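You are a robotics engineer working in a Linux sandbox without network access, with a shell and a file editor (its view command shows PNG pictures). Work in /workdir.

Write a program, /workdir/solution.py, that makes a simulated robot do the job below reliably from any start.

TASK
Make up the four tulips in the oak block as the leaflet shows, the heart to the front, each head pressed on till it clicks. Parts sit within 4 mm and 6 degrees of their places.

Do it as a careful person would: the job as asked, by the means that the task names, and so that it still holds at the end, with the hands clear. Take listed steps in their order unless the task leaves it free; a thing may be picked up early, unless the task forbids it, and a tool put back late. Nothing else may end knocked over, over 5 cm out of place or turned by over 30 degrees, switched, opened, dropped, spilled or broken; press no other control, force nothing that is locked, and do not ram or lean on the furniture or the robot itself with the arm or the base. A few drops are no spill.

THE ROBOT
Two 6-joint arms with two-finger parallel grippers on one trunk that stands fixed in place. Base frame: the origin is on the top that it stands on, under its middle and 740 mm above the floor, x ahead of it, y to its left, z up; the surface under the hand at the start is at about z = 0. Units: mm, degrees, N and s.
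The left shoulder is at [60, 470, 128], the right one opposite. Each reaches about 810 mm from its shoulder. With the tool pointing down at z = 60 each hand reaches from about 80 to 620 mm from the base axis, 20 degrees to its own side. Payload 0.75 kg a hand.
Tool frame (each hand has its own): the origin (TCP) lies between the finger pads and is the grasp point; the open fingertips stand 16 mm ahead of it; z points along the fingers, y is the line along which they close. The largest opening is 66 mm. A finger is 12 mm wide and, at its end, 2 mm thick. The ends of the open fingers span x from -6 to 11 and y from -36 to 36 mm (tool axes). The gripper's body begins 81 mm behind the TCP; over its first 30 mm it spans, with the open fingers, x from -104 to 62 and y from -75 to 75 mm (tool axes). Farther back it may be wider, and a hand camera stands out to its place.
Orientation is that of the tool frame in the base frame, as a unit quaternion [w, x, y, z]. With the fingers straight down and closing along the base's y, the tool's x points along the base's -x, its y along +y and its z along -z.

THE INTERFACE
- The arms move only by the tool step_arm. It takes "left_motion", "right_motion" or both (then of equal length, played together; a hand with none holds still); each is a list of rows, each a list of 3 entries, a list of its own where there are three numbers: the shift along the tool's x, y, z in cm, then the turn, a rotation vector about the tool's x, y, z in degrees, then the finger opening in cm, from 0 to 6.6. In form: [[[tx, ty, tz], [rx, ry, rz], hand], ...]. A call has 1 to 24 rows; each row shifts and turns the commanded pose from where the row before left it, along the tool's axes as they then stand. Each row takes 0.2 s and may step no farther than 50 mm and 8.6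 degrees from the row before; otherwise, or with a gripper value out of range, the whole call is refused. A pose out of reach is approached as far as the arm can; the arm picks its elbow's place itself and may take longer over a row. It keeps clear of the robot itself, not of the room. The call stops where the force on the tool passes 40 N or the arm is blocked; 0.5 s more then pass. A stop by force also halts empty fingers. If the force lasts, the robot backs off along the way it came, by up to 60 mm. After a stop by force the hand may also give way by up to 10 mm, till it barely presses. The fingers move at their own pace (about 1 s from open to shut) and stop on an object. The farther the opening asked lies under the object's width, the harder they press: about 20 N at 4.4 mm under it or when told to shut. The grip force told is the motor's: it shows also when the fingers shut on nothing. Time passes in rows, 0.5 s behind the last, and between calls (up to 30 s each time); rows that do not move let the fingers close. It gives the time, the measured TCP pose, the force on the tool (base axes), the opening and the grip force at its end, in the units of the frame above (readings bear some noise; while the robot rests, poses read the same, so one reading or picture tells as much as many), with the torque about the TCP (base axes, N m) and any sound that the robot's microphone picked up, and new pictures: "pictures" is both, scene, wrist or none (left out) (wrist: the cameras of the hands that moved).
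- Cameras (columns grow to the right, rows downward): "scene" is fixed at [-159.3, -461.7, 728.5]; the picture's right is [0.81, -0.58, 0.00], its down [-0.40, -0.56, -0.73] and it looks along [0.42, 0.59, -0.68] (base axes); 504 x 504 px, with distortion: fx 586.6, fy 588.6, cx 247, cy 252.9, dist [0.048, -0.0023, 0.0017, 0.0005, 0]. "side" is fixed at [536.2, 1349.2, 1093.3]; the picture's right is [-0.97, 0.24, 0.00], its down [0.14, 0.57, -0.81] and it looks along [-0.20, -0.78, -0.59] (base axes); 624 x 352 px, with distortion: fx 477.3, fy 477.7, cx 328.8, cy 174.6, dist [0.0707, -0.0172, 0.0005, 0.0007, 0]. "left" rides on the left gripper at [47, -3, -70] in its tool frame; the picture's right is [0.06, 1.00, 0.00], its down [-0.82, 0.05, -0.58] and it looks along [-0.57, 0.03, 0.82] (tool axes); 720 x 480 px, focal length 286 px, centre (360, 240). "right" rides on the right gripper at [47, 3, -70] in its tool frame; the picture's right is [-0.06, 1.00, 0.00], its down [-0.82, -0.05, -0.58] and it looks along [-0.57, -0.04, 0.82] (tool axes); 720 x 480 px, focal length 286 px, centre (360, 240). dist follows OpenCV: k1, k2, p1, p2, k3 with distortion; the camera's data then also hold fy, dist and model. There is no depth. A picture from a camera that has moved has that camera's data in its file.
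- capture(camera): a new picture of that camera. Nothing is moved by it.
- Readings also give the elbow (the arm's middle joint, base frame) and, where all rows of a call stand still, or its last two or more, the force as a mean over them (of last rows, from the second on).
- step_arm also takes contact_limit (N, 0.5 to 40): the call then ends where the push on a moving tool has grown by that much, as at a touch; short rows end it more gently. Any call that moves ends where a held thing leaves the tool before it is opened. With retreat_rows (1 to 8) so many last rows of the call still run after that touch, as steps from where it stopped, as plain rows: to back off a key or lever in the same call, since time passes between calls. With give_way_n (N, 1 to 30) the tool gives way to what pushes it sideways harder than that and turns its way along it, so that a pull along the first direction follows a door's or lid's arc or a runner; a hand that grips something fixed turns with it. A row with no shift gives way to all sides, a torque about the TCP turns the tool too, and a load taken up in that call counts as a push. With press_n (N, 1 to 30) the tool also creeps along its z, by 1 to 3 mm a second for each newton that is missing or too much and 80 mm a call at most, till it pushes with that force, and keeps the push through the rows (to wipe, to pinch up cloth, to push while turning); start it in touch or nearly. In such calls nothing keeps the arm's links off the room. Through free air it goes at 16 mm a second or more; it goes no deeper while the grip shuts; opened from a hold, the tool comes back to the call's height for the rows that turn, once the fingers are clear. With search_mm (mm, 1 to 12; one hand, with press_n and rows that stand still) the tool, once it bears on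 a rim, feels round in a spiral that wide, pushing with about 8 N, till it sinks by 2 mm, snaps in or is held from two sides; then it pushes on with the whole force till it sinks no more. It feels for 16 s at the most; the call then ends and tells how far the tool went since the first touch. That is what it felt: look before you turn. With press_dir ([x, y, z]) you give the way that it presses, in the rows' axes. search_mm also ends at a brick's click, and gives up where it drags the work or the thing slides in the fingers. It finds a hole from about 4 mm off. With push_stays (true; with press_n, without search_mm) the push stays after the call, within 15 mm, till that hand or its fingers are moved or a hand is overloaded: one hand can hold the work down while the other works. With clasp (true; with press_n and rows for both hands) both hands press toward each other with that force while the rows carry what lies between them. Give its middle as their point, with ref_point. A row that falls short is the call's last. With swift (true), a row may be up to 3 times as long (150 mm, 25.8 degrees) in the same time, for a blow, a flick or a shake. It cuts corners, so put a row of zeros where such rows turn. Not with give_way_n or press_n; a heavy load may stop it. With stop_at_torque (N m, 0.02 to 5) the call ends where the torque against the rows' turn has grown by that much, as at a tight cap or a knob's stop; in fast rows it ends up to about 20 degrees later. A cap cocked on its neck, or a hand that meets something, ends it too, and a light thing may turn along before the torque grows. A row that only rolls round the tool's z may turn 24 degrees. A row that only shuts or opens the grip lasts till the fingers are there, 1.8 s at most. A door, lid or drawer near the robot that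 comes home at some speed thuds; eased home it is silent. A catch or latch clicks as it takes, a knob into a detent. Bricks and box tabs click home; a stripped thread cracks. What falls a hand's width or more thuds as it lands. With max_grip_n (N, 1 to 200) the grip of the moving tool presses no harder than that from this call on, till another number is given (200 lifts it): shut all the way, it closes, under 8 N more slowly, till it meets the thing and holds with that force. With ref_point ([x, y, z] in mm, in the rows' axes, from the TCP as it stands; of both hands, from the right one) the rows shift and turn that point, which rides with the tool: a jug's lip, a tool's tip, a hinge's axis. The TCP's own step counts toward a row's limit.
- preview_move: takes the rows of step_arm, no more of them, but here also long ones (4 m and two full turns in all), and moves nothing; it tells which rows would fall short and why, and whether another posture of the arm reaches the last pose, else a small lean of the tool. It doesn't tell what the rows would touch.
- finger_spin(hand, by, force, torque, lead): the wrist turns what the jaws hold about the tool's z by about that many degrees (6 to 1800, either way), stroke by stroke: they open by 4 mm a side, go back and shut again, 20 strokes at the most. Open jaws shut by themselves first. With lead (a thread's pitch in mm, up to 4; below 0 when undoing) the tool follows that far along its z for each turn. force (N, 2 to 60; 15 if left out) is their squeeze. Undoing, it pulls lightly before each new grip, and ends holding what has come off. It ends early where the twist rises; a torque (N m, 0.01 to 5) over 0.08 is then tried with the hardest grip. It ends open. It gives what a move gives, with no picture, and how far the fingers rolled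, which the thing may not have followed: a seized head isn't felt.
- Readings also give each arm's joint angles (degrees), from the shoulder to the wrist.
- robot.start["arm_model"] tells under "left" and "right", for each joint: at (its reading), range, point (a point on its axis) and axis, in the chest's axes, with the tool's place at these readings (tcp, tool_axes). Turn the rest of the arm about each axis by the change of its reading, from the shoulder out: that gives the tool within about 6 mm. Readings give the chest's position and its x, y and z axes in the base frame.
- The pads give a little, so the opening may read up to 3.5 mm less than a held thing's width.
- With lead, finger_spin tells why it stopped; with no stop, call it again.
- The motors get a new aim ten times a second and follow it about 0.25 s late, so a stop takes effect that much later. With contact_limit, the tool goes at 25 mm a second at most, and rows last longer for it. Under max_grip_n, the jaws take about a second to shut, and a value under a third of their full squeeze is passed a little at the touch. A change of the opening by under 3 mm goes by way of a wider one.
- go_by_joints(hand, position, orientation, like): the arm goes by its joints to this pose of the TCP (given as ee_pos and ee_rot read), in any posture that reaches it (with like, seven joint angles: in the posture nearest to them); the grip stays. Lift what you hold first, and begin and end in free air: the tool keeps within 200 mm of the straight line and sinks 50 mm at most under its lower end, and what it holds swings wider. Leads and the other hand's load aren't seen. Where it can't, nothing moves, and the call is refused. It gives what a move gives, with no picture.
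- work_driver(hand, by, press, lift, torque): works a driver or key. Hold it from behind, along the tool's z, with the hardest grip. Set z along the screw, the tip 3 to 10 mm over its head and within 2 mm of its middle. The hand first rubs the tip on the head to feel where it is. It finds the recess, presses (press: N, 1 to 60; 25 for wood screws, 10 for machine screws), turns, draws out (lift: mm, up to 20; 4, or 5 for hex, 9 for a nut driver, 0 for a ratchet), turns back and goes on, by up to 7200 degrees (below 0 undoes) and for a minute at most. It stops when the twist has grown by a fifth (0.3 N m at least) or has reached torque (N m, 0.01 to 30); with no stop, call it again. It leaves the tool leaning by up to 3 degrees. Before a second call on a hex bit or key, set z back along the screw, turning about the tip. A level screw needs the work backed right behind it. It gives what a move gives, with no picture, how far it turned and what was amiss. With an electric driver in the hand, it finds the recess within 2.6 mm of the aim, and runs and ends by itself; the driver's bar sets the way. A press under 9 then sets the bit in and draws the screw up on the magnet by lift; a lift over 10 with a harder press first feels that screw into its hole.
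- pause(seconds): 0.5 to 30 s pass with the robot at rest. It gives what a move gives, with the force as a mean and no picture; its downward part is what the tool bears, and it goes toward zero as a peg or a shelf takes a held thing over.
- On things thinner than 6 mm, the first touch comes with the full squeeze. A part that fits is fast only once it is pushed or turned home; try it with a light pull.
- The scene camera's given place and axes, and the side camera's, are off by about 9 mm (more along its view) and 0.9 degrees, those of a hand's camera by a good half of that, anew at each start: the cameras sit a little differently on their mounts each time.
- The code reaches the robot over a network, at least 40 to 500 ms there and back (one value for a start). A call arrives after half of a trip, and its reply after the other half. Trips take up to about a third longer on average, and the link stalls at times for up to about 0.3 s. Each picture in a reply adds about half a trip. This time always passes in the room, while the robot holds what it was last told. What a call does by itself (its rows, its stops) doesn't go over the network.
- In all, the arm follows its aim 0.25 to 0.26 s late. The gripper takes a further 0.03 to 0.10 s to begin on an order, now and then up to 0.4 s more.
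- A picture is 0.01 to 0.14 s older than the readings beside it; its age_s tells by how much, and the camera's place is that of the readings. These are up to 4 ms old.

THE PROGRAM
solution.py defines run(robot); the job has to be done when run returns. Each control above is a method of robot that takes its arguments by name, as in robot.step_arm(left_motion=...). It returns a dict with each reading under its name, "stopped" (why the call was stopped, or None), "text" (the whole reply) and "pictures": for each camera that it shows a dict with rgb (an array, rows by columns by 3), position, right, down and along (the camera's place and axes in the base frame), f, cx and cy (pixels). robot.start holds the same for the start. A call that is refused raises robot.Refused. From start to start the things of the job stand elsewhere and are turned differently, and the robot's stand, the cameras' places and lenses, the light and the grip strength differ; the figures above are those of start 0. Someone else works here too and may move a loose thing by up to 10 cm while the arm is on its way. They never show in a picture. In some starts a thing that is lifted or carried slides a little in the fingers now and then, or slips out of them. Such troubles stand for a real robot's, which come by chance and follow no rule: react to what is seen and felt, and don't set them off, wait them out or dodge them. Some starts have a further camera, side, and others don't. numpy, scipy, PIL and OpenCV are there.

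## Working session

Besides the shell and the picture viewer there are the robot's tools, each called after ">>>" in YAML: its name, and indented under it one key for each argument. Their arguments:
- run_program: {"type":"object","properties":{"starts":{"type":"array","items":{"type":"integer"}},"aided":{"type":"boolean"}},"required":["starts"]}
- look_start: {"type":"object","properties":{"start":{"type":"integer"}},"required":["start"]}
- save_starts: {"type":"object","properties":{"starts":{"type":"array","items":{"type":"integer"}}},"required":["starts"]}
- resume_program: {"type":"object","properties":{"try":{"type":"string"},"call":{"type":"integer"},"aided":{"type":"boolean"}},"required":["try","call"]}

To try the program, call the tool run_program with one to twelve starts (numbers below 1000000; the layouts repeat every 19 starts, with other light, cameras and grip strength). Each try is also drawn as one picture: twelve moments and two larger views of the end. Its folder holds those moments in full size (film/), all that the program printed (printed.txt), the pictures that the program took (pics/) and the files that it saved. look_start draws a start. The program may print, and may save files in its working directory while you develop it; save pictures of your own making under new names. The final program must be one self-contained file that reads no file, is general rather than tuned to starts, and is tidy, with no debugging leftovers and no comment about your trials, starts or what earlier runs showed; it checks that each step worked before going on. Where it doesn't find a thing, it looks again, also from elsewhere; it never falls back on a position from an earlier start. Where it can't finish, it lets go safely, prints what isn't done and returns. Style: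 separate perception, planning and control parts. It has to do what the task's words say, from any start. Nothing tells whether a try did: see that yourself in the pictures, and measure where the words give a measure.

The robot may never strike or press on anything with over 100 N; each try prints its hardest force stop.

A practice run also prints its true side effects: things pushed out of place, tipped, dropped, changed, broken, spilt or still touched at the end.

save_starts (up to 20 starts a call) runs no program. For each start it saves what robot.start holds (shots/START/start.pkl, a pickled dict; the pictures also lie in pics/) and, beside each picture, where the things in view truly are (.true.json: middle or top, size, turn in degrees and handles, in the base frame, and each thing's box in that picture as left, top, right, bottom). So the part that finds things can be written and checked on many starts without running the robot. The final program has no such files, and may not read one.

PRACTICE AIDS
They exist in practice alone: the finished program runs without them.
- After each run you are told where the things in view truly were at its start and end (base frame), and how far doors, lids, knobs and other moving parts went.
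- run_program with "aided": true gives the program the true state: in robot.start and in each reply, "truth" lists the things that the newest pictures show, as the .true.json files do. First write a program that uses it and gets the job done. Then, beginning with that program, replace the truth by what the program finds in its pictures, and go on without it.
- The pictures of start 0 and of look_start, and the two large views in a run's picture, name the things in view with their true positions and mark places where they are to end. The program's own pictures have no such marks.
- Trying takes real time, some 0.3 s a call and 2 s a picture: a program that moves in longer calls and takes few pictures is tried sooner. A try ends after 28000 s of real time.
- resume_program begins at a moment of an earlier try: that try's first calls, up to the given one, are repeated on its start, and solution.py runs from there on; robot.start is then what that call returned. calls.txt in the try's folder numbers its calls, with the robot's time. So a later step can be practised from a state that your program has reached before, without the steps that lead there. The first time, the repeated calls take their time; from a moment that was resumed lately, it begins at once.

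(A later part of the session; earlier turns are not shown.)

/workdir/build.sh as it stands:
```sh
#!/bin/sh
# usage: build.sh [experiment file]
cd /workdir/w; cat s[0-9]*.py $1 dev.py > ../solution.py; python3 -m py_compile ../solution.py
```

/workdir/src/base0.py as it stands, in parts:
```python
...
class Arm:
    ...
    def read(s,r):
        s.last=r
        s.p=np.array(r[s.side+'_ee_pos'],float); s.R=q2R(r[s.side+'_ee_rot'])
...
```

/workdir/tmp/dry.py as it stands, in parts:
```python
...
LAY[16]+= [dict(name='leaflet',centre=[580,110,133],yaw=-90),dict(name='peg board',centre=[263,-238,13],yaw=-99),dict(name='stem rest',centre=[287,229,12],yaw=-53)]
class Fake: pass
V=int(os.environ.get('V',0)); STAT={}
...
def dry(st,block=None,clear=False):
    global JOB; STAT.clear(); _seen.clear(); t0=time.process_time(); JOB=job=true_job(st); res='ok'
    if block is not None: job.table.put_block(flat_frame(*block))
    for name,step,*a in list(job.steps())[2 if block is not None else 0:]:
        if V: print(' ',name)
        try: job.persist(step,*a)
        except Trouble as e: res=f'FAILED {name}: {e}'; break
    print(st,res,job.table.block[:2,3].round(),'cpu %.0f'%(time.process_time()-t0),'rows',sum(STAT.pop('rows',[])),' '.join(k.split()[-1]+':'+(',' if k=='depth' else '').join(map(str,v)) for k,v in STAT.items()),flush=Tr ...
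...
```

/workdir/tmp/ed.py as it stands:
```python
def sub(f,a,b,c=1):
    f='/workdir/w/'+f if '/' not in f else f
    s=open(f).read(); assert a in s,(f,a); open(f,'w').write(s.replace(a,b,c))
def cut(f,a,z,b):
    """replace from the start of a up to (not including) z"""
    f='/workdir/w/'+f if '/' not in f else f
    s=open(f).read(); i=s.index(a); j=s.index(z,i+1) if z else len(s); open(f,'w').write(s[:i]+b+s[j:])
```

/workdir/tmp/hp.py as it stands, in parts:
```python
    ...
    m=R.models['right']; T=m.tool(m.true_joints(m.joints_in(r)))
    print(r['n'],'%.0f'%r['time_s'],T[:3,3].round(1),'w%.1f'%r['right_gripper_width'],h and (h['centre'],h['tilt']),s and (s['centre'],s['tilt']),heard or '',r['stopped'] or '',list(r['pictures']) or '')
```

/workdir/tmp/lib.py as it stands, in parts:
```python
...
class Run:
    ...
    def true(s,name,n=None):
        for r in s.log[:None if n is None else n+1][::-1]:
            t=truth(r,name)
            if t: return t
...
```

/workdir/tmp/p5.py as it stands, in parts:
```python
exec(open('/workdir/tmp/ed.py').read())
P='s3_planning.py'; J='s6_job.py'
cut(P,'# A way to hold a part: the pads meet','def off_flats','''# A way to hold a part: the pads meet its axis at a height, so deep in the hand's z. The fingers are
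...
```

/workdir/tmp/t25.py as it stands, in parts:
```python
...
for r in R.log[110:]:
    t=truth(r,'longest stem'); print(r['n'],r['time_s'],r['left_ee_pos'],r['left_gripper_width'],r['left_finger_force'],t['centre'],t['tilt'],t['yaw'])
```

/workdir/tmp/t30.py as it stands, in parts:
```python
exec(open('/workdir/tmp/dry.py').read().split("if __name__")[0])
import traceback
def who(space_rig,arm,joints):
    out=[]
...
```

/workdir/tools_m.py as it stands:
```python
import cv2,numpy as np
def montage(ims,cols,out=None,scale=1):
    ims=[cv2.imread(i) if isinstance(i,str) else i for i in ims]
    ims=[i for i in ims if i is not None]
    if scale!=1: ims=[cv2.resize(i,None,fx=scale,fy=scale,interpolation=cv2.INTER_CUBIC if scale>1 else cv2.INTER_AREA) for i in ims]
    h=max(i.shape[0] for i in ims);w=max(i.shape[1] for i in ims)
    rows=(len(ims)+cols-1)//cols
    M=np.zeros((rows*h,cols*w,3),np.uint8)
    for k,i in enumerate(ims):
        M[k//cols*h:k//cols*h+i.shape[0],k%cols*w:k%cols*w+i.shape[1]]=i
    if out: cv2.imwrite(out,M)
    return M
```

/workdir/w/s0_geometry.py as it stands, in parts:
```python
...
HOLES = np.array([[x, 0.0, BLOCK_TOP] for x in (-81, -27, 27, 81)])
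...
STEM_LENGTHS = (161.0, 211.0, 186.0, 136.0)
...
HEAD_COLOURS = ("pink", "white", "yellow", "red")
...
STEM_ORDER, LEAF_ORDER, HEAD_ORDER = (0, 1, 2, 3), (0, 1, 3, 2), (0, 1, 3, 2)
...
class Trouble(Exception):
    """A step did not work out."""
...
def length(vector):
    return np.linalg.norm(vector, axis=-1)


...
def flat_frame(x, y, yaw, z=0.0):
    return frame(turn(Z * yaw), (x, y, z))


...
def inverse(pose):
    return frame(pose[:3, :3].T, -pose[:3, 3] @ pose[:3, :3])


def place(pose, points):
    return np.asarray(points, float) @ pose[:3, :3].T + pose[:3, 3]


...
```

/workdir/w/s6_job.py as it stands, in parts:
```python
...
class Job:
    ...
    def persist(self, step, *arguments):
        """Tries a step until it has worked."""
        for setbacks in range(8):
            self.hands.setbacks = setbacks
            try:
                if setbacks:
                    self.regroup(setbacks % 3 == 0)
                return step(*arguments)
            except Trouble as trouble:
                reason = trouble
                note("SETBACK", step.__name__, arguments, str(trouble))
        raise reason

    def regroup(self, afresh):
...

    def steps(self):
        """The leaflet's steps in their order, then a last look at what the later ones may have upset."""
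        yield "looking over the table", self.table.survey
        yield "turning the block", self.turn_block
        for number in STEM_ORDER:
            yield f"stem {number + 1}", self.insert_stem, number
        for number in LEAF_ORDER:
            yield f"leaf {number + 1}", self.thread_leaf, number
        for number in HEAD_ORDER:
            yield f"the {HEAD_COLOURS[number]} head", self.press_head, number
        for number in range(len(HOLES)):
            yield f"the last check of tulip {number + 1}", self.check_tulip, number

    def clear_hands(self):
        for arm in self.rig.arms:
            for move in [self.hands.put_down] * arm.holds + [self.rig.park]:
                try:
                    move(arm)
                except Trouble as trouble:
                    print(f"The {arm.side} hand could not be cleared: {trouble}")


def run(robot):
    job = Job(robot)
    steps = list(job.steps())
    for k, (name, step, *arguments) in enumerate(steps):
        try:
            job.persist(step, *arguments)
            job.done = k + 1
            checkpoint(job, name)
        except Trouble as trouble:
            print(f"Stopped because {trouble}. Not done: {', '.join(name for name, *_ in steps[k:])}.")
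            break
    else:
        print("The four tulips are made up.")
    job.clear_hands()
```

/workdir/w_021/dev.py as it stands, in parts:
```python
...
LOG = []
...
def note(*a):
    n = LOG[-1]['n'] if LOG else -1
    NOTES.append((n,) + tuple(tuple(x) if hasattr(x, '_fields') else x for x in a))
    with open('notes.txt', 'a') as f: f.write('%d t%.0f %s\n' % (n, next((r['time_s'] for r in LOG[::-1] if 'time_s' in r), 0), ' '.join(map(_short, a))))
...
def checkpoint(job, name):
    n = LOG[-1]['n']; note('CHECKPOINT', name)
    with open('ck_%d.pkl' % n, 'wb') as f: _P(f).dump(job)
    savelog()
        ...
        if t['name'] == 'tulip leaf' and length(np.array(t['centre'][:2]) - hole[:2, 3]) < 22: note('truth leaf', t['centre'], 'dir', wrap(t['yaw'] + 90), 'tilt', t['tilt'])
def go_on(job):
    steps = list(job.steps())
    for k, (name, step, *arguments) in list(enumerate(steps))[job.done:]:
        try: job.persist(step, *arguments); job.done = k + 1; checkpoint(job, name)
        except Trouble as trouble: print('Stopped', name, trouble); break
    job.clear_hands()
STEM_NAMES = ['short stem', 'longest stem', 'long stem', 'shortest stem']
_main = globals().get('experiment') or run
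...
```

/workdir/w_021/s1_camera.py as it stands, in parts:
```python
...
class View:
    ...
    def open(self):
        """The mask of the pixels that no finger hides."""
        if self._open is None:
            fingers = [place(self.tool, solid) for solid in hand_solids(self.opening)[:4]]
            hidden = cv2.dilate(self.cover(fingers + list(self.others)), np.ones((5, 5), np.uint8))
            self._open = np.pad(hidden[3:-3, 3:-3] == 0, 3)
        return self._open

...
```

```bash
cd /workdir && cat > tmp/p6.py <<'E'
exec(open('/workdir/tmp/ed.py').read())
J='s6_job.py'
cut(J,'    def steps(self):','    def clear_hands','''    def steps(self):
        """The leaflet's steps in their order."""
        return ([("looking over the table", self.table.survey), ("turning the block", self.turn_block)]
                + [(f"stem {number + 1}", self.insert_stem, number) for number in STEM_ORDER]
                + [(f"leaf {number + 1}", self.thread_leaf, number) for number in LEAF_ORDER]
                + [(f"the {HEAD_COLOURS[number]} head", self.press_head, number) for number in HEAD_ORDER])

    def checks(self):
        """A last look at what the later steps may have upset."""
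        return [(f"the last check of tulip {number + 1}", self.check_tulip, number) for number in range(len(HOLES))]

    def work_through(self, steps):
        """Does these steps in turn until one fails; returns the names of those that are not done."""
        for k, (name, step, *arguments) in enumerate(steps):
            try:
                self.persist(step, *arguments)
                checkpoint(self, name)
            except Trouble as trouble:
                print(f"Gave up on {name}, because {trouble}.")
                return [name for name, *_ in steps[k:]]
        return []

''')
cut(J,'def run(robot):',None,'''def run(robot):
    job = Job(robot)
    undone = job.work_through(job.steps()) or [name for check in job.checks() for name in job.work_through([check])]
    job.clear_hands()
    print(f"Not done: {', '.join(undone)}." if undone else "The four tulips are made up.")
''')
sub(J,'''            except Trouble as trouble:
                reason = trouble
                note("SETBACK", step.__name__, arguments, str(trouble))
        raise reason
''','''            except (Trouble, ValueError, IndexError) as trouble:
                # The last two come from fits for which the pictures show too little.
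                reason = str(trouble)
                note("SETBACK", step.__name__, arguments, reason if isinstance(trouble, Trouble) else "BUG " + traceback.format_exc())
        raise Trouble(reason)
''')
sub('dev.py',"    n = LOG[-1]['n']; note('CHECKPOINT', name)\n","    n = LOG[-1]['n']; note('CHECKPOINT', name); job.last_done = name\n")
cut('dev.py','def go_on(job):','STEM_NAMES','''def go_on(job, count=99):
    steps = job.steps() + job.checks()
    k = [s[0] for s in steps].index(job.last_done) + 1 if hasattr(job, 'last_done') else job.done
    for a, v in (('bearable', 0), ('site', None)): job.__dict__.setdefault(a, v)
    print('undone', job.work_through(steps[k:k + count]))
    job.clear_hands()
''')
E
python3 tmp/p6.py && ./build.sh && cd tmp && python3 - <<'E'
import re
s=open('dry.py').read()
s=s.replace("list(job.steps())[2 if block is not None else 0:]","(job.steps()+job.checks())[2 if block is not None else 0:]")
s=s.replace("class Fake: pass","import traceback\nclass Fake: pass")
open('dry.py','w').write(s)
E
(timeout 500 python3 dry.py 2 > d1.txt 2>&1 & timeout 500 python3 dry.py 3 > d2.txt 2>&1; wait; tail -n 12 d1.txt d2.txt | cut -c1-300)
```

```text
==> d1.txt <==
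2 ok [346.   1.] cpu 249 rows 10785 watch:133333333333 depth:17,8,17,0,0,80,0,36,0,0,0,0 arm:llllrrrrrrrr Stem:4444 Leaf:66666666666655665566

==> d2.txt <==
3 ok [406.  14.] cpu 326 rows 10111 watch:323333333333 depth:17,8,17,0,0,0,0,0,0,0,0,0 arm:llllrrrrrrrr Stem:4444 Leaf:66666666666655666666
```

```bash
cd /workdir && ./build.sh && wc -l solution.py && grep -n "def work_through\|def pull_out\|def hidden_share\|def amiss_at" solution.py; ls STOP 2>/dev/null; ls runs | tail -4; rm -rf w_022; cp -r w w_022
```

```text
3073 solution.py
1570:def hidden_share(eye, points, obstacles):
2639:    def pull_out(self, stem):
2779:    def amiss_at(self, block, within):
2977:    def work_through(self, steps):
021_start10
021_start2
021_start7
021_start8
```

>>> run_program:
  starts: [8,10,11,15]
  aided: true

```text
start 8: the program ran to its end; ended at 3649 s after 1274 calls; force stops 0; side effects: none; picture: runs/022_start8/film.png
truly, at the start (base frame, mm): oak block middle [273.0, -43.0, 22.0], turned 13.0 degrees; short stem middle [248.0, 86.0, 21.0], turned -102.0 degrees; tulip leaf middle [408.0, -252.0, 51.0], turned -110.0 degrees; longest stem middle [265.0, 164.0, 21.0], turned -102.0 degrees; tulip leaf middle [377.0, -299.0, 20.0], turned 97.0 degrees; long stem middle [273.0, 203.0, 21.0], turned -102.0 degrees; tulip leaf middle [463.0, -279.0, 19.0], turned 15.0 degrees; shortest stem middle [256.0, 125.0, 21.0], turned -102.0 degrees; tulip leaf middle [442.0, -311.0, 18.0], turned 6.0 degrees; pink tulip head middle [249.0, -263.0, 39.0], turned 70.0 degrees; white tulip head middle [334.0, -224.0, 39.0], turned 70.0 degrees; yellow tulip head middle [272.0, -201.0, 39.0], turned 70.0 degrees; red tulip head middle [311.0, -286.0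, 39.0], turned 70.0 degrees; stem rest middle [258.0, 146.0, 12.0], turned -102.0 degrees; peg board middle [354.0, -266.0, 13.0], turned -110.0 degrees; leaflet middle [591.0, 87.0, 133.0], turned -86.0 degrees
truly, at the end (base frame, mm): oak block middle [379.0, 4.0, 22.0], turned -90.0 degrees; short stem middle [379.0, 85.0, 93.0], turned 156.0 degrees; tulip leaf middle [367.0, 38.0, 85.0], turned 59.0 degrees; longest stem middle [380.0, 31.0, 118.0], turned -145.0 degrees; tulip leaf middle [392.0, -84.0, 84.0], turned -123.0 degrees; long stem middle [380.0, -23.0, 105.0], turned 24.0 degrees; tulip leaf middle [390.0, 93.0, 85.0], turned -53.0 degrees; shortest stem middle [381.0, -77.0, 80.0], turned -21.0 degrees; tulip leaf middle [368.0, -30.0, 85.0], turned 121.0 degrees; pink tulip head middle [379.0, 86.0, 196.0], turned 139.0 degrees; white tulip head middle [381.0, 31.0, 245.0], turned -47.0 degrees; yellow tulip head middle [381.0, -24.0, 221.0], turned 124.0 degrees; red tulip head middle [384.0, -77.0, 170.0], turned -122.0 degrees; folded pink t-shirt middle [315.0, -520.0, 30.0], turned -89.0 degrees; peg board middle [354.0, -265.0, 13.0], turned -110.0 degrees; folded pink t-shirt middle [323.0, -517.0, 10.0], turned -91.0 degrees
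The four tulips are made up.

start 10: the program ran to its end; ended at 810 s after 255 calls; force stops 0; side effects: none; picture: runs/022_start10/film.png
truly, at the start (base frame, mm): oak block middle [286.0, 116.0, 22.0], turned -124.0 degrees; short stem middle [333.0, 261.0, 21.0], turned -89.0 degrees; tulip leaf middle [315.0, -64.0, 17.0], turned 111.0 degrees; longest stem middle [331.0, 341.0, 21.0], turned -89.0 degrees; tulip leaf middle [345.0, -135.0, 51.0], turned -75.0 degrees; long stem middle [331.0, 381.0, 21.0], turned -89.0 degrees; tulip leaf middle [403.0, -51.0, 13.0], turned -146.0 degrees; shortest stem middle [332.0, 301.0, 21.0], turned -89.0 degrees; tulip leaf middle [408.0, -118.0, 51.0], turned -75.0 degrees; pink tulip head middle [204.0, -172.0, 39.0], turned 105.0 degrees; white tulip head middle [251.0, -91.0, 39.0], turned 105.0 degrees; yellow tulip head middle [187.0, -108.0, 39.0], turned 105.0 degrees; red tulip head middle [268.0, -154.0, 39.0], turned 105.0 degrees; peg board middle [291.0, -114.0, 13.0], turned -75.0 degrees; stem rest middle [329.0, 321.0, 12.0], turned -89.0 degrees; leaflet middle [553.0, 177.0, 133.0], turned -89.0 degrees
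truly, at the end (base frame, mm): oak block middle [275.0, 78.0, 22.0], turned -90.0 degrees; short stem middle [275.0, 159.0, 93.0], turned 179.0 degrees; tulip leaf middle [315.0, -64.0, 17.0], turned 111.0 degrees; longest stem middle [275.0, 105.0, 118.0], turned 113.0 degrees; tulip leaf middle [345.0, -135.0, 51.0], turned -75.0 degrees; long stem middle [274.0, 50.0, 105.0], turned 119.0 degrees; tulip leaf middle [403.0, -51.0, 13.0], turned -146.0 degrees; shortest stem middle [275.0, -3.0, 80.0], turned -51.0 degrees; tulip leaf middle [408.0, -118.0, 51.0], turned -75.0 degrees; pink tulip head middle [204.0, -172.0, 39.0], turned 105.0 degrees; white tulip head middle [251.0, -91.0, 39.0], turned 105.0 degrees; yellow tulip head middle [187.0, -108.0, 39.0], turned 105.0 degrees; red tulip head middle [268.0, -154.0, 39.0], turned 105.0 degrees; peg board middle [291.0, -114.0, 13.0], turned -75.0 degrees; folded pink t-shirt middle [265.0, -420.0, 30.0], turned -89.0 degrees; folded pink t-shirt middle [273.0, -417.0, 10.0], turned -91.0 degrees
Gave up on stem 4, because the left arm has no free path.
The left hand could not be cleared: the left arm has no free path
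Not done: stem 4, leaf 1, leaf 2, leaf 4, leaf 3, the pink head, the white head, the red head, the yellow head.

start 11: the program ran to its end; ended at 3564 s after 1376 calls; force stops 2, the hardest at 40 N; side effects: none; picture: runs/022_start11/film.png
truly, at the start (base frame, mm): oak block middle [312.0, 71.0, 22.0], turned -178.0 degrees; short stem middle [283.0, 179.0, 21.0], turned -73.0 degrees; tulip leaf middle [294.0, -64.0, 51.0], turned -67.0 degrees; longest stem middle [261.0, 255.0, 21.0], turned -73.0 degrees; tulip leaf middle [321.0, -125.0, 51.0], turned -67.0 degrees; long stem middle [249.0, 294.0, 21.0], turned -73.0 degrees; tulip leaf middle [355.0, -38.0, 51.0], turned -67.0 degrees; shortest stem middle [272.0, 217.0, 21.0], turned -73.0 degrees; tulip leaf middle [381.0, -98.0, 51.0], turned -67.0 degrees; pink tulip head middle [187.0, -182.0, 39.0], turned 114.0 degrees; white tulip head middle [221.0, -95.0, 39.0], turned 114.0 degrees; yellow tulip head middle [161.0, -122.0, 39.0], turned 114.0 degrees; red tulip head middle [248.0, -156.0, 39.0], turned 114.0 degrees; peg board middle [265.0, -112.0, 13.0], turned -66.0 degrees; stem rest middle [263.0, 236.0, 12.0], turned -73.0 degrees; leaflet middle [597.0, 206.0, 133.0], turned -84.0 degrees
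truly, at the end (base frame, mm): oak block middle [453.0, 19.0, 22.0], turned -91.0 degrees; short stem middle [455.0, 100.0, 93.0], turned -34.0 degrees; tulip leaf middle [467.0, 107.0, 84.0], turned -57.0 degrees; longest stem middle [450.0, 45.0, 118.0], turned -52.0 degrees; tulip leaf middle [464.0, -72.0, 84.0], turned -123.0 degrees; long stem middle [453.0, -9.0, 105.0], turned 99.0 degrees; tulip leaf middle [439.0, 52.0, 84.0], turned 61.0 degrees; shortest stem middle [453.0, -63.0, 80.0], turned 22.0 degrees; tulip leaf middle [441.0, -16.0, 85.0], turned 122.0 degrees; pink tulip head middle [457.0, 101.0, 196.0], turned 169.0 degrees; white tulip head middle [445.0, 44.0, 246.0], turned -36.0 degrees; yellow tulip head middle [455.0, -11.0, 221.0], turned 38.0 degrees; red tulip head middle [454.0, -67.0, 171.0], turned -67.0 degrees; folded pink t-shirt middle [315.0, -420.0, 30.0], turned -89.0 degrees; folded pink t-shirt middle [323.0, -417.0, 10.0], turned -91.0 degrees; stem rest middle [263.0, 235.0, 12.0], turned -73.0 degrees
The four tulips are made up.

start 15: the program ran to its end; ended at 2607 s after 909 calls; force stops 0; side effects: none; picture: runs/022_start15/film.png
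truly, at the start (base frame, mm): oak block middle [248.0, 70.0, 22.0], turned -50.0 degrees; short stem middle [306.0, 239.0, 21.0], turned -67.0 degrees; tulip leaf middle [253.0, -129.0, 51.0], turned -72.0 degrees; longest stem middle [275.0, 312.0, 21.0], turned -67.0 degrees; tulip leaf middle [274.0, -191.0, 51.0], turned -72.0 degrees; long stem middle [259.0, 349.0, 21.0], turned -67.0 degrees; tulip leaf middle [316.0, -108.0, 51.0], turned -72.0 degrees; shortest stem middle [290.0, 276.0, 21.0], turned -67.0 degrees; tulip leaf middle [363.0, -155.0, 9.0], turned -138.0 degrees; pink tulip head middle [135.0, -235.0, 39.0], turned 108.0 degrees; white tulip head middle [178.0, -152.0, 39.0], turned 108.0 degrees; yellow tulip head middle [115.0, -173.0, 39.0], turned 108.0 degrees; red tulip head middle [195.0, -225.0, 39.0], turned -162.0 degrees; peg board middle [219.0, -173.0, 13.0], turned -72.0 degrees; stem rest middle [280.0, 294.0, 12.0], turned -67.0 degrees; leaflet middle [564.0, 87.0, 133.0], turned -88.0 degrees
truly, at the end (base frame, mm): oak block middle [371.0, 49.0, 22.0], turned -88.0 degrees; short stem middle [369.0, 130.0, 93.0], turned -24.0 degrees; tulip leaf middle [360.0, 15.0, 85.0], turned 120.0 degrees; longest stem middle [369.0, 75.0, 118.0], turned -81.0 degrees; tulip leaf middle [381.0, 138.0, 85.0], turned -52.0 degrees; long stem middle [372.0, 21.0, 105.0], turned -82.0 degrees; tulip leaf middle [357.0, 82.0, 84.0], turned 62.0 degrees; shortest stem middle [374.0, -33.0, 80.0], turned -81.0 degrees; tulip leaf middle [386.0, -40.0, 84.0], turned -121.0 degrees; pink tulip head middle [370.0, 131.0, 196.0], turned 157.0 degrees; white tulip head middle [366.0, 74.0, 246.0], turned -50.0 degrees; yellow tulip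 head middle [372.0, 20.0, 221.0], turned -39.0 degrees; red tulip head middle [376.0, -34.0, 171.0], turned 10.0 degrees; folded pink t-shirt middle [265.0, -470.0, 30.0], turned -89.0 degrees; stem rest middle [280.0, 294.0, 12.0], turned -67.0 degrees; folded pink t-shirt middle [273.0, -467.0, 10.0], turned -91.0 degrees
The four tulips are made up.
```

```bash
cd /workdir; cat tmp/fin.py; for s in 8 10 11 15; do echo == $s; grep -E "SETBACK|CRASH|end cpu|stroke|lean|upright" runs/022_start$s/notes.txt | cut -c1-170; done; cd tmp; python3 fin.py 022_start8 022_start11 022_start15
```

```text
from lib import *
def report(get):
    b=get('oak block')[0]; B=flat_frame(*b['centre'][:2],b['yaw']); Bi=inverse(B)
    print('block',b['centre'],b['yaw'],b['tilt'])
    for k,(sn,hn) in enumerate(zip(['short stem','longest stem','long stem','shortest stem'],HEAD_COLOURS)):
        s=get(sn)[0]; h=get(hn+' tulip head')[0]; hole=HOLES[k]*(1,1,0)
        L=min(get('tulip leaf'),key=lambda t:length((place(Bi,t['centre'])-hole)[:2]-12*heading(LEAF_DIRECTIONS[k])[:2]))
        lc=turn(-Z*LEAF_DIRECTIONS[k])@(place(Bi,L['centre'])-hole)
        print(k,'stem',(place(Bi,s['centre'])-hole-Z*(12+STEM_LENGTHS[k]/2)).round(0),s['tilt'],'head',(place(Bi,h['centre'])-hole-Z*(34+STEM_LENGTHS[k])).round(0),h['tilt'],'leaf',lc.round(0),'yawerr',wrap(L['yaw']+90-b['yaw']-LEAF_DIRECTIONS[k]),'tilt',L['tilt'])
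if __name__=='__main__':
  for d in sys.argv[1:]:
    R=Run(d)
    def get(name):
        if name!='tulip leaf': return [R.true(name)]
        for r in R.log[::-1]:
            L=[t for t in r.get('truth') or [] if t['name']==name]
            if len(L)==4: return L
    report(get)
== 8
86 t289 stroke 0 19 T[376.    4.4   0. ] z[0. 0. 1.] x[ 0. -1.  0.]
146 t452 stroke 0 2 T[375.6   2.9   0. ] z[0. 0. 1.] x[ 0. -1.  0.]
172 t531 SETBACK insert_stem [0] the 161 mm stem is no longer where it was
229 t719 SETBACK insert_stem [0] the 161 mm stem is not in its place
336 t1015 SETBACK insert_stem [2] the 186 mm stem is no longer where it was
361 t1085 SETBACK insert_stem [2] the fingers missed the 186 mm stem
420 t1243 SETBACK insert_stem [2] the 186 mm stem stood too high
432 t1276 SETBACK insert_stem [3] the fingers missed the 136 mm stem
456 t1346 SETBACK insert_stem [3] the fingers missed the 136 mm stem
481 t1418 SETBACK insert_stem [3] the fingers missed the 136 mm stem
505 t1490 SETBACK insert_stem [3] the fingers missed the 136 mm stem
536 t1590 SETBACK insert_stem [3] the 136 mm stem has turned in the fingers
977 t2821 upright [ -1.15   3.82 155.34]
1020 t2926 upright [ -9.46   2.13 204.6 ]
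1056 t3016 upright [  1.95  -2.61 130.01]
1100 t3118 upright [ -6.29  -0.31 181.06]
1117 t3177 lean [1.82 5.04]
1140 t3254 lean [0.56 0.95]
1148 t3280 lean [-7.31 -3.24]
1156 t3301 upright [ -6.4   -2.84 204.88]
1168 t3332 lean [ 1.96 -0.38]
1175 t3352 lean [-1.32 -3.15]
1183 t3376 upright [ -1.14  -2.71 179.98]
1194 t3406 lean [-5.4  -1.59]
1203 t3430 upright [ -4.65  -1.37 179.93]
1218 t3468 lean [-5.46 -1.5 ]
1225 t3487 upright [ -4.7   -1.29 179.93]
1238 t3522 lean [1.54 1.27]
1250 t3574 lean [ 0.71 -5.54]
1258 t3595 upright [  0.58  -4.53 129.92]
1273 t3644 lean [ 2.55 -0.54]
1274 t3649 end cpu 273.06 MB 235 wall 3901.30
== 10
90 t285 stroke 1 6 T[273.8  77.9   0. ] z[0. 0. 1.] x[ 0. -1.  0.]
254 t775 SETBACK insert_stem [3] the left arm has no free path
254 t775 SETBACK insert_stem [3] the left arm has no free path
254 t775 SETBACK insert_stem [3] the left arm has no free path
254 t775 SETBACK insert_stem [3] the left arm has no free path
254 t775 SETBACK insert_stem [3] the left arm has no free path
254 t775 SETBACK insert_stem [3] the left arm has no free path
254 t775 SETBACK insert_stem [3] the left arm has no free path
254 t775 SETBACK insert_stem [3] the left arm has no free path
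255 t810 end cpu 403.65 MB 234 wall 1333.61
== 11
88 t275 stroke 1 22 T[449.6  22.1   0. ] z[0. 0. 1.] x[ 0. -1.  0.]
120 t376 SETBACK turn_block [] stopped in row 5 (right hand): the force on the tool passed its limit at 40 N (the readings are from after the stop); the commanded pose is
125 t390 stroke 1 13 T[448.9  25.5   0. ] z[0. 0. 1.] x[ 0. -1.  0.]
143 t438 SETBACK turn_block [] stopped in row 5 (right hand): the force on the tool passed its limit at 40 N (the readings are from after the stop); the commanded pose is
147 t450 stroke 1 12 T[448.8  27.    0. ] z[0. 0. 1.] x[ 0. -1.  0.]
191 t544 stroke 1 2 T[454.5  14.9   0. ] z[0. 0. 1.] x[ 0. -1.  0.]
379 t1062 SETBACK insert_stem [3] there is no room to grasp the 136 mm stem
411 t1154 SETBACK insert_stem [3] there is no room to grasp the 136 mm stem
679 t1854 SETBACK thread_leaf [3] the leaf 4 would not go on
962 t2560 upright [  4.83   2.16 154.67]
1000 t2648 upright [ -5.12  -1.11 204.39]
1076 t2794 upright [  2.89  -0.51 129.07]
1119 t2891 upright [ -4.61  -3.54 180.42]
1139 t2952 lean [1.85 1.5 ]
1147 t2972 lean [-6.68  0.34]
1165 t3012 lean [-5.78 -1.61]
1171 t3027 upright [ -5.06  -1.41 204.93]
1183 t3053 lean [-4.25  0.55]
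1192 t3073 upright [ -3.72   0.48 204.97]
1204 t3099 lean [-5.51 -1.82]
1221 t3138 lean [-5.65 -1.83]
1229 t3156 upright [ -4.95  -1.6  204.93]
1240 t3180 lean [-5.   -2.17]
1246 t3194 upright [ -4.38  -1.9  204.94]
1258 t3222 lean [0.26 0.4 ]
1277 t3271 lean [-2.6  -4.24]
1284 t3287 upright [ -2.24  -3.65 179.95]
1299 t3322 lean [ 1.85 -1.51]
1310 t3368 lean [ 1.75 -3.89]
1319 t3392 upright [  1.43  -3.18 129.95]
1333 t3433 lean [ 1.95 -2.53]
1353 t3495 lean [ 2.87 -2.12]
1361 t3517 upright [  2.34  -1.74 129.97]
1375 t3559 lean [ 1.79 -2.92]
1376 t3564 end cpu 762.96 MB 239 wall 4588.53
== 15
88 t278 stroke 1 11 T[364.9  41.3   0. ] z[0. 0. 1.] x[ 0. -1.  0.]
333 t961 SETBACK thread_leaf [0] there is no room to grasp the leaf 1
424 t1243 SETBACK thread_leaf [1] the leaf 2 is no longer where it was
599 t1767 SETBACK thread_leaf [2] the right arm has no free path
599 t1767 SETBACK thread_leaf [2] the right arm has no free path
599 t1767 SETBACK thread_leaf [2] the right arm has no free path
702 t2062 upright [  1.     1.97 155.13]
736 t2141 upright [ -5.96  -0.64 205.17]
769 t2218 upright [  1.5   -3.07 131.76]
808 t2308 upright [ -5.18  -1.59 181.19]
827 t2369 lean [4.21 0.86]
834 t2389 upright [  3.55   0.72 154.96]
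847 t2429 lean [-0.18  0.31]
854 t2452 lean [ 0.64 -1.58]
860 t2468 lean [2.66 0.24]
866 t2482 lean [-1.19 -1.29]
889 t2548 lean [ 4.32 -1.01]
896 t2568 upright [  3.53  -0.83 129.95]
908 t2602 lean [ 1.8  -1.79]
909 t2607 end cpu 594.09 MB 233 wall 3359.62
block [379.0, 4.0, 22.0] -90.0 0
0 stem [0. 0. 0.] 0 head [-1.  0.  1.] 1 leaf [14.  0. 85.] yawerr 2.0 tilt 4
1 stem [0. 1. 0.] 1 head [0. 2. 0.] 0 leaf [14. -0. 85.] yawerr -1.0 tilt 4
2 stem [0. 1. 0.] 1 head [1. 2. 1.] 2 leaf [13.  1. 85.] yawerr 1.0 tilt 4
3 stem [0. 2. 0.] 2 head [0. 5. 0.] 3 leaf [15.  2. 84.] yawerr 2.0 tilt 6
block [453.0, 19.0, 22.0] -91.0 0
0 stem [-0.  1.  0.] 1 head [-1.  3.  1.] 1 leaf [14. -1. 84.] yawerr -1.0 tilt 6
1 stem [ 1. -3.  0.] 2 head [ 2. -8.  1.] 5 leaf [15.  2. 84.] yawerr 2.0 tilt 6
2 stem [ 1.  0. -0.] 1 head [3. 3. 1.] 3 leaf [14.  1. 85.] yawerr 3.0 tilt 5
3 stem [ 1.  1. -0.] 1 head [5. 3. 1.] 4 leaf [16. -1. 84.] yawerr 3.0 tilt 6
block [371.0, 49.0, 22.0] -88.0 0
0 stem [-0.  1.  0.] 0 head [-1.  2.  1.] 1 leaf [15. -1. 85.] yawerr 1.0 tilt 4
1 stem [ 1. -1.  0.] 1 head [ 2. -4.  1.] 2 leaf [14.  1. 84.] yawerr 0.0 tilt 5
2 stem [1. 0. 0.] 0 head [ 2. -0.  1.] 2 leaf [14. -0. 85.] yawerr -2.0 tilt 4
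3 stem [1. 0. 0.] 1 head [2. 2. 1.] 3 leaf [15. -0. 84.] yawerr 2.0 tilt 5
```

```bash
cd /workdir/tmp; cat > ln.py <<'E'
from lib import *
for d in sys.argv[1:]:
    R=Run(d); print(d); last=None
    n0=[n[0] for n in R.notes if n[1]=='upright'][0]-6
    N={}
    for n in R.notes:
        if n[1] in('upright','lean','swing','gripped','CHECKPOINT'): N.setdefault(n[0],[]).append(n[1]+' '+(str(n[2].round(1)[:2]) if n[1] in('upright','lean') else str(n[2])[:14]))
    for r in R.log[n0:]:
        b=R.true('oak block',r['n']); Bi=inverse(flat_frame(*b['centre'][:2],b['yaw'])); row=[]
        for k,c in enumerate(HEAD_COLOURS):
            h=R.true(c+' tulip head',r['n']); e=np.subtract(h['centre'],place(inverse(Bi),HOLES[k]*(1,1,0)))-Z*(34+STEM_LENGTHS[k])
            row.append('%3.0f %3.0f t%d'%(e[0],e[1],h['tilt']) if length(e)<15 else '    -     ')
        if row!=last or r['n'] in N: print(r['n'],'%5.0f'%r['time_s'],' | '.join(row),'w%2.0f/%2.0f'%(r['left_gripper_width'],r['right_gripper_width']),N.get(r['n'],''))
        last=row
E
python3 ln.py 022_start11 | cut -c1-140
```

```text
022_start11
956  2554   3   2 t2 |     -      |     -      |     -      w66/31 
958  2556   3   1 t2 |     -      |     -      |     -      w66/31 
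959  2557   1   1 t2 |     -      |     -      |     -      w66/31 
960  2558   2   1 t2 |     -      |     -      |     -      w66/31 
962  2560   2   1 t2 |     -      |     -      |     -      w66/31 ['upright [4.8 2.2]']
963  2562  -4   0 t4 |     -      |     -      |     -      w66/31 
964  2563  -5  -2 t3 |     -      |     -      |     -      w66/31 
967  2569  -5  -2 t3 |     -      |     -      |     -      w66/43 ['CHECKPOINT the pink head']
978  2605  -5  -2 t3 |     -      |     -      |     -      w66/32 ['gripped 32.1']
986  2629  -4  -2 t3 |     -      |     -      |     -      w66/32 
990  2635  -4  -2 t3 |  -8  -1 t7 |     -      |     -      w66/32 
993  2640  -4  -2 t3 |  -8  -2 t7 |     -      |     -      w66/32 
994  2642  -4  -2 t3 |  -8  -1 t7 |     -      |     -      w66/32 
996  2644  -4  -2 t3 |  -8  -2 t7 |     -      |     -      w66/32 
997  2645  -4  -2 t3 |  -9  -2 t7 |     -      |     -      w66/32 
998  2646  -4  -2 t3 |  -9  -3 t7 |     -      |     -      w66/32 
999  2646  -4  -2 t3 |  -9  -2 t7 |     -      |     -      w66/32 
1000  2648  -4  -1 t3 |  -9  -2 t7 |     -      |     -      w66/32 ['upright [-5.1 -1.1]']
1001  2650  -4  -1 t2 |  -3  -3 t8 |     -      |     -      w66/32 
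1002  2651  -4  -1 t2 |  -7  -3 t5 |     -      |     -      w66/44 
1003  2654  -4  -1 t2 |  -7  -3 t5 |     -      |     -      w66/44 ['CHECKPOINT the white head']
1012  2682  -4  -1 t2 |  -7  -3 t5 |     -      |     -      w66/33 ['gripped 32.7']
1017  2703  -4  -1 t2 |  -7  -3 t4 |     -      |     -      w66/33 
1024  2714  -3  -1 t2 |  -7  -3 t4 |     -      |     -      w66/33 
1030  2724  -3  -1 t2 |  -7  -2 t4 |     -      |     -      w66/33 
1034  2731  -3  -1 t2 |  -7  -2 t4 |     -      |   2  -4 t5 w66/33 
1036  2733  -3   0 t2 |  -7  -2 t4 |     -      |   2  -4 t5 w66/33 
1037  2735  -3   0 t2 |  -7  -2 t4 |     -      |   3  -5 t5 w66/33 
1038  2737  -3   0 t2 |  -7  -2 t4 |     -      |   4  -5 t5 w66/33 
1040  2740  -3   0 t1 |  -7  -2 t4 |     -      |   4  -5 t5 w66/33 
1041  2742  -2   0 t1 |  -7  -2 t4 |     -      |   2  -4 t7 w66/33 
1042  2744  -2   0 t1 |  -7  -2 t4 |     -      |   2  -5 t6 w66/33 
1044  2747  -2   0 t1 |  -7  -2 t4 |     -      |     -      w66/33 
1048  2753  -2   0 t1 |  -7  -2 t4 |     -      |   2  -5 t8 w66/33 
1049  2755  -2   0 t1 |  -7  -2 t4 |     -      |   1  -6 t8 w66/33 
1050  2756  -2   0 t1 |  -7  -2 t4 |     -      |   1  -5 t8 w66/33 
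1052  2759  -2   0 t1 |  -7  -2 t4 |     -      |   1  -5 t9 w66/33 
1054  2763  -2   0 t1 |  -7  -2 t4 |     -      |   2  -4 t10 w66/33 
1056  2766  -2   0 t1 |  -7  -2 t4 |     -      |     -      w66/33 
1057  2768  -1   0 t1 |  -7  -2 t4 |     -      |     -      w66/33 
1062  2775  -1   0 t1 |  -7  -2 t3 |     -      |   2  -3 t7 w66/33 
1063  2777  -1   0 t1 |  -7  -2 t3 |     -      |   2  -4 t7 w66/33 
1064  2779  -1   0 t1 |  -7  -2 t3 |     -      |   3  -4 t8 w66/33 
1065  2781  -1   0 t1 |  -7  -2 t3 |     -      |   2  -5 t7 w66/33 
1066  2782  -1   0 t1 |  -7  -2 t3 |     -      |   2  -4 t7 w66/33 
1067  2784  -1   0 t1 |  -7  -2 t3 |     -      |   2  -3 t8 w66/33 
1068  2785  -1   0 t1 |  -8  -2 t3 |     -      |   2  -4 t8 w66/33 
1069  2787  -1   0 t1 |  -8  -2 t3 |     -      |   2  -3 t8 w66/33 
1070  2788  -1   0 t1 |  -8  -1 t3 |     -      |   2  -3 t8 w66/33 
1072  2790  -1   0 t1 |  -8  -1 t3 |     -      |   2  -4 t8 w66/33 
1073  2791  -0   0 t1 |  -8  -1 t3 |     -      |   1  -5 t8 w66/33 
1075  2793  -0   0 t1 |  -8  -1 t3 |     -      |   1  -4 t9 w66/33 
1076  2794  -0   0 t0 |  -8  -1 t3 |     -      |   1  -4 t9 w66/33 ['upright [ 2.9 -0.5]']
1077  2796  -0   0 t0 |  -8  -1 t3 |     -      |  -2  -2 t8 w66/33 
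1078  2798  -0   0 t0 |  -8  -1 t3 |     -      |  -2  -2 t9 w66/33 
1079  2800  -0   0 t0 |  -8  -1 t3 |     -      |  -2  -2 t8 w66/33 
1080  2801  -0   0 t0 |  -8  -1 t3 |     -      |   0  -3 t3 w66/44 
1081  2804  -0   0 t0 |  -8  -1 t3 |     -      |   0  -3 t3 w66/44 ['CHECKPOINT the red head']
1090  2837  -0   0 t0 |  -8  -1 t3 |     -      |   0  -3 t3 w66/31 ['gripped 31.0']
1097  2859  -0   0 t0 |  -7  -1 t3 |     -      |   0  -3 t3 w66/31 
1099  2862  -0   0 t0 |  -7  -1 t3 |  -5  -2 t4 |   0  -3 t3 w66/31 
1100  2863  -0   0 t0 |  -7  -1 t3 |  -6  -3 t3 |   0  -4 t3 w66/31 
1102  2866  -0   0 t0 |  -7  -1 t3 |  -5  -2 t4 |   0  -4 t3 w66/31 
1103  2868  -0   0 t0 |  -7  -1 t3 |  -5  -2 t3 |   0  -4 t3 w66/31 
1104  2870  -0   0 t0 |  -7  -1 t3 |  -5  -2 t4 |   0  -4 t3 w66/31 
1106  2873  -0   0 t0 |  -7  -1 t3 |  -6  -4 t5 |   0  -4 t3 w66/31 
1107  2875  -0   0 t0 |  -7  -1 t3 |     -      |   0  -4 t3 w66/31 
1108  2876   1   0 t0 |  -7  -1 t3 |     -      |   0  -4 t3 w66/31 
1111  2881   1   0 t0 |  -7  -1 t3 |  -6  -4 t6 |   1  -4 t3 w66/31 
1115  2887   1   0 t0 |  -7  -1 t3 |  -7  -5 t6 |   1  -4 t3 w66/31 
1116  2888   1   0 t0 |  -7  -1 t3 |  -6  -5 t6 |   1  -4 t3 w66/31 
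1118  2890   1   0 t0 |  -7  -1 t3 |  -7  -6 t6 |   1  -4 t3 w66/31 
1119  2891   1   0 t0 |  -7  -1 t3 |  -7  -6 t5 |   1  -4 t3 w66/31 ['upright [-4.6 -3.5]']
1120  2893   1   0 t0 |  -7  -1 t3 |  -1  -2 t4 |   1  -4 t3 w66/31 
1121  2894   1   0 t0 |  -7  -1 t3 |  -1  -2 t3 |   1  -4 t3 w66/31 
1122  2896   1   0 t0 |  -7  -1 t3 |   0  -1 t4 |   1  -4 t3 w66/31 
1124  2900   1   1 t0 |  -7  -1 t3 |  -1  -1 t3 |   1  -4 t3 w66/31 
1125  2901   1   1 t0 |  -7  -1 t3 |  -1  -2 t3 |   1  -4 t3 w66/44 
1126  2904   1   1 t0 |  -7  -1 t3 |  -1  -2 t3 |   1  -4 t3 w66/44 ['CHECKPOINT the yellow hea']
1139  2952   1   1 t0 |  -7  -1 t3 |  -1  -2 t3 |   1  -4 t3 w66/44 ['lean [1.9 1.5]', 'CHECKPOINT the last check']
1147  2972   1   1 t0 |  -7  -1 t3 |  -1  -2 t3 |   1  -4 t3 w66/44 ['lean [-6.7  0.3]', 'swing -6.67653471719']
1153  2986   1   1 t0 |  -7  -2 t3 |  -1  -2 t3 |   1  -4 t3 w13/44 
1154  2988   1   1 t0 |  -6  -4 t3 |  -1  -2 t3 |   1  -4 t3 w13/44 
1155  2989   1   1 t0 |  -7  -3 t3 |  -1  -2 t3 |   1  -4 t3 w25/44 
1165  3012   1   1 t0 |  -7  -3 t3 |  -1  -2 t3 |   1  -4 t3 w66/44 ['lean [-5.8 -1.6]']
1171  3027   1   1 t0 |  -7  -3 t3 |  -1  -2 t3 |   1  -4 t3 w32/44 ['gripped 32.0', 'upright [-5.1 -1.4]']
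1172  3029   1   1 t0 |  -0  -2 t3 |  -1  -2 t3 |   1  -4 t3 w32/44 
1173  3030   1   1 t1 |  -1  -2 t3 |  -2  -2 t3 |   1  -4 t3 w32/44 
1174  3032   1   1 t1 |  -7  -1 t4 |  -2  -2 t3 |   1  -4 t3 w44/44 
1183  3053   1   1 t1 |  -7  -1 t4 |  -2  -2 t3 |   1  -4 t3 w66/44 ['lean [-4.2  0.6]']
1192  3073   1   1 t1 |  -7  -2 t4 |  -2  -2 t3 |   1  -4 t3 w31/44 ['gripped 31.1', 'upright [-3.7  0.5]']
1193  3075   1   1 t1 |  -2  -2 t4 |  -2  -2 t3 |   1  -4 t3 w31/44 
1194  3076   1   1 t1 |  -2  -3 t4 |  -2  -2 t3 |   1  -4 t3 w31/44 
1195  3078   2   1 t1 |  -8  -3 t5 |  -2  -2 t3 |   1  -4 t3 w44/44 
1204  3099   2   1 t1 |  -8  -3 t5 |  -2  -2 t3 |   1  -4 t3 w66/44 ['lean [-5.5 -1.8]', 'swing -3.44319887813']
1209  3111   2   1 t1 |  -7   0 t5 |  -2  -2 t3 |   1  -4 t3 w12/44 
1210  3113   2   1 t1 |  -6  -5 t5 |  -2  -2 t3 |   1  -4 t3 w12/44 
1211  3114   2   1 t1 |  -8  -3 t5 |  -2  -2 t3 |   1  -4 t3 w24/44 
1221  3138   2   1 t1 |  -8  -3 t5 |  -2  -2 t3 |   1  -4 t3 w66/44 ['lean [-5.7 -1.8]']
1229  3156   2   1 t1 |  -8  -4 t5 |  -2  -2 t3 |   1  -4 t3 w32/44 ['gripped 31.7', 'upright [-5.  -1.6]']
1230  3158   2   1 t1 |  -1  -4 t3 |  -2  -2 t3 |   1  -4 t3 w32/44 
1231  3159   2   1 t1 |  -7  -3 t5 |  -2  -2 t3 |   1  -4 t3 w44/44 
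1240  3180   2   1 t1 |  -7  -3 t5 |  -2  -2 t3 |   1  -4 t3 w66/44 ['lean [-5.  -2.2]']
1246  3194   2   1 t1 |  -7  -4 t5 |  -2  -2 t3 |   1  -4 t3 w32/44 ['gripped 31.8', 'upright [-4.4 -1.9]']
1247  3196   2   1 t1 |  -2  -1 t5 |  -2  -2 t3 |   1  -4 t3 w32/44 
1248  3198   2   1 t1 |  -2  -2 t5 |  -2  -2 t3 |   1  -4 t3 w32/44 
1249  3199   2   1 t1 |  -8  -1 t5 |  -2  -2 t3 |   1  -4 t3 w44/44 
1250  3202   2   1 t1 |  -8  -1 t5 |  -2  -2 t3 |   1  -4 t3 w44/44 ['CHECKPOINT the last check']
1258  3222   2   1 t1 |  -8  -1 t5 |  -2  -2 t3 |   1  -4 t3 w66/44 ['lean [0.3 0.4]', 'swing 5.126586699950']
1264  3243   2   1 t1 |  -8  -1 t5 |   2   4 t1 |   1  -4 t3 w66/25 
1265  3244   2   1 t1 |  -8  -1 t5 |   1   2 t2 |   1  -4 t2 w66/25 
1267  3248   2   1 t1 |  -8  -1 t5 |   2   6 t1 |   1  -4 t2 w66/13 
1268  3250   2   1 t1 |  -8  -1 t5 |   3   5 t1 |   1  -4 t2 w66/12 
1269  3251   2   1 t1 |  -8  -1 t5 |  -2  -6 t4 |   1  -4 t2 w66/25 
1277  3271   2   1 t1 |  -8  -1 t5 |  -2  -6 t4 |   1  -4 t2 w66/66 ['lean [-2.6 -4.2]']
1284  3287   2   1 t1 |  -8  -1 t5 |  -1  -6 t4 |   1  -4 t2 w66/31 ['gripped 31.3', 'upright [-2.2 -3.7]']
1285  3289   2   1 t1 |  -8  -1 t5 |   4  -2 t3 |   1  -4 t2 w66/31 
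1286  3291   2   1 t1 |  -8  -1 t5 |   3  -2 t3 |   1  -4 t2 w66/31 
1287  3293   2   1 t1 |  -8  -1 t5 |   4  -2 t3 |   1  -4 t2 w66/31 
1289  3296   2   1 t1 |  -8  -1 t5 |   3  -2 t2 |   1  -4 t2 w66/31 
1290  3298   2   1 t1 |  -8  -1 t5 |   2  -3 t3 |   1  -4 t2 w66/44 
1299  3322   2   1 t1 |  -8  -1 t5 |   2  -3 t3 |   1  -4 t2 w66/66 ['lean [ 1.8 -1.5]', 'CHECKPOINT the last check']
1310  3368   2   1 t1 |  -8  -1 t5 |   2  -3 t3 |   1  -4 t2 w66/66 ['lean [ 1.8 -3.9]']
1319  3392   2   1 t1 |  -8  -1 t5 |   2  -3 t3 |   1  -4 t2 w66/33 ['gripped 33.1', 'upright [ 1.4 -3.2]']
1320  3394   3   1 t1 |  -8  -1 t5 |   2  -3 t3 |  -2  -0 t1 w66/33 
1321  3395   3   1 t1 |  -8  -1 t5 |   2  -3 t3 |   2  -3 t2 w66/44 
1333  3433   3   1 t1 |  -8  -1 t5 |   2  -3 t3 |   2  -3 t2 w66/66 ['lean [ 2.  -2.5]', 'swing -3.07666344836']
1339  3449   3   1 t1 |  -8  -1 t5 |   2  -3 t3 |   0  -2 t1 w66/14 
1340  3451   3   1 t1 |  -8  -1 t5 |   2  -3 t3 |   2  -3 t2 w66/14 
1341  3452   3   1 t1 |  -8  -1 t5 |   2  -3 t3 |   3  -3 t2 w66/25 
1353  3495   3   1 t1 |  -8  -1 t5 |   2  -3 t3 |   3  -3 t2 w66/66 ['lean [ 2.9 -2.1]']
1361  3517   3   1 t1 |  -8  -2 t5 |   2  -3 t3 |   2  -3 t2 w66/33 ['gripped 33.0', 'upright [ 2.3 -1.7]']
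1362  3519   3   1 t1 |  -8  -2 t5 |   2  -3 t3 |   0  -1 t3 w66/33 
1363  3520   3   1 t1 |  -8  -2 t5 |   2  -3 t3 |   2  -5 t4 w66/44 
1375  3559   3   1 t1 |  -8  -2 t5 |   2  -3 t3 |   2  -5 t4 w66/66 ['lean [ 1.8 -2.9]', 'CHECKPOINT the last check']
```

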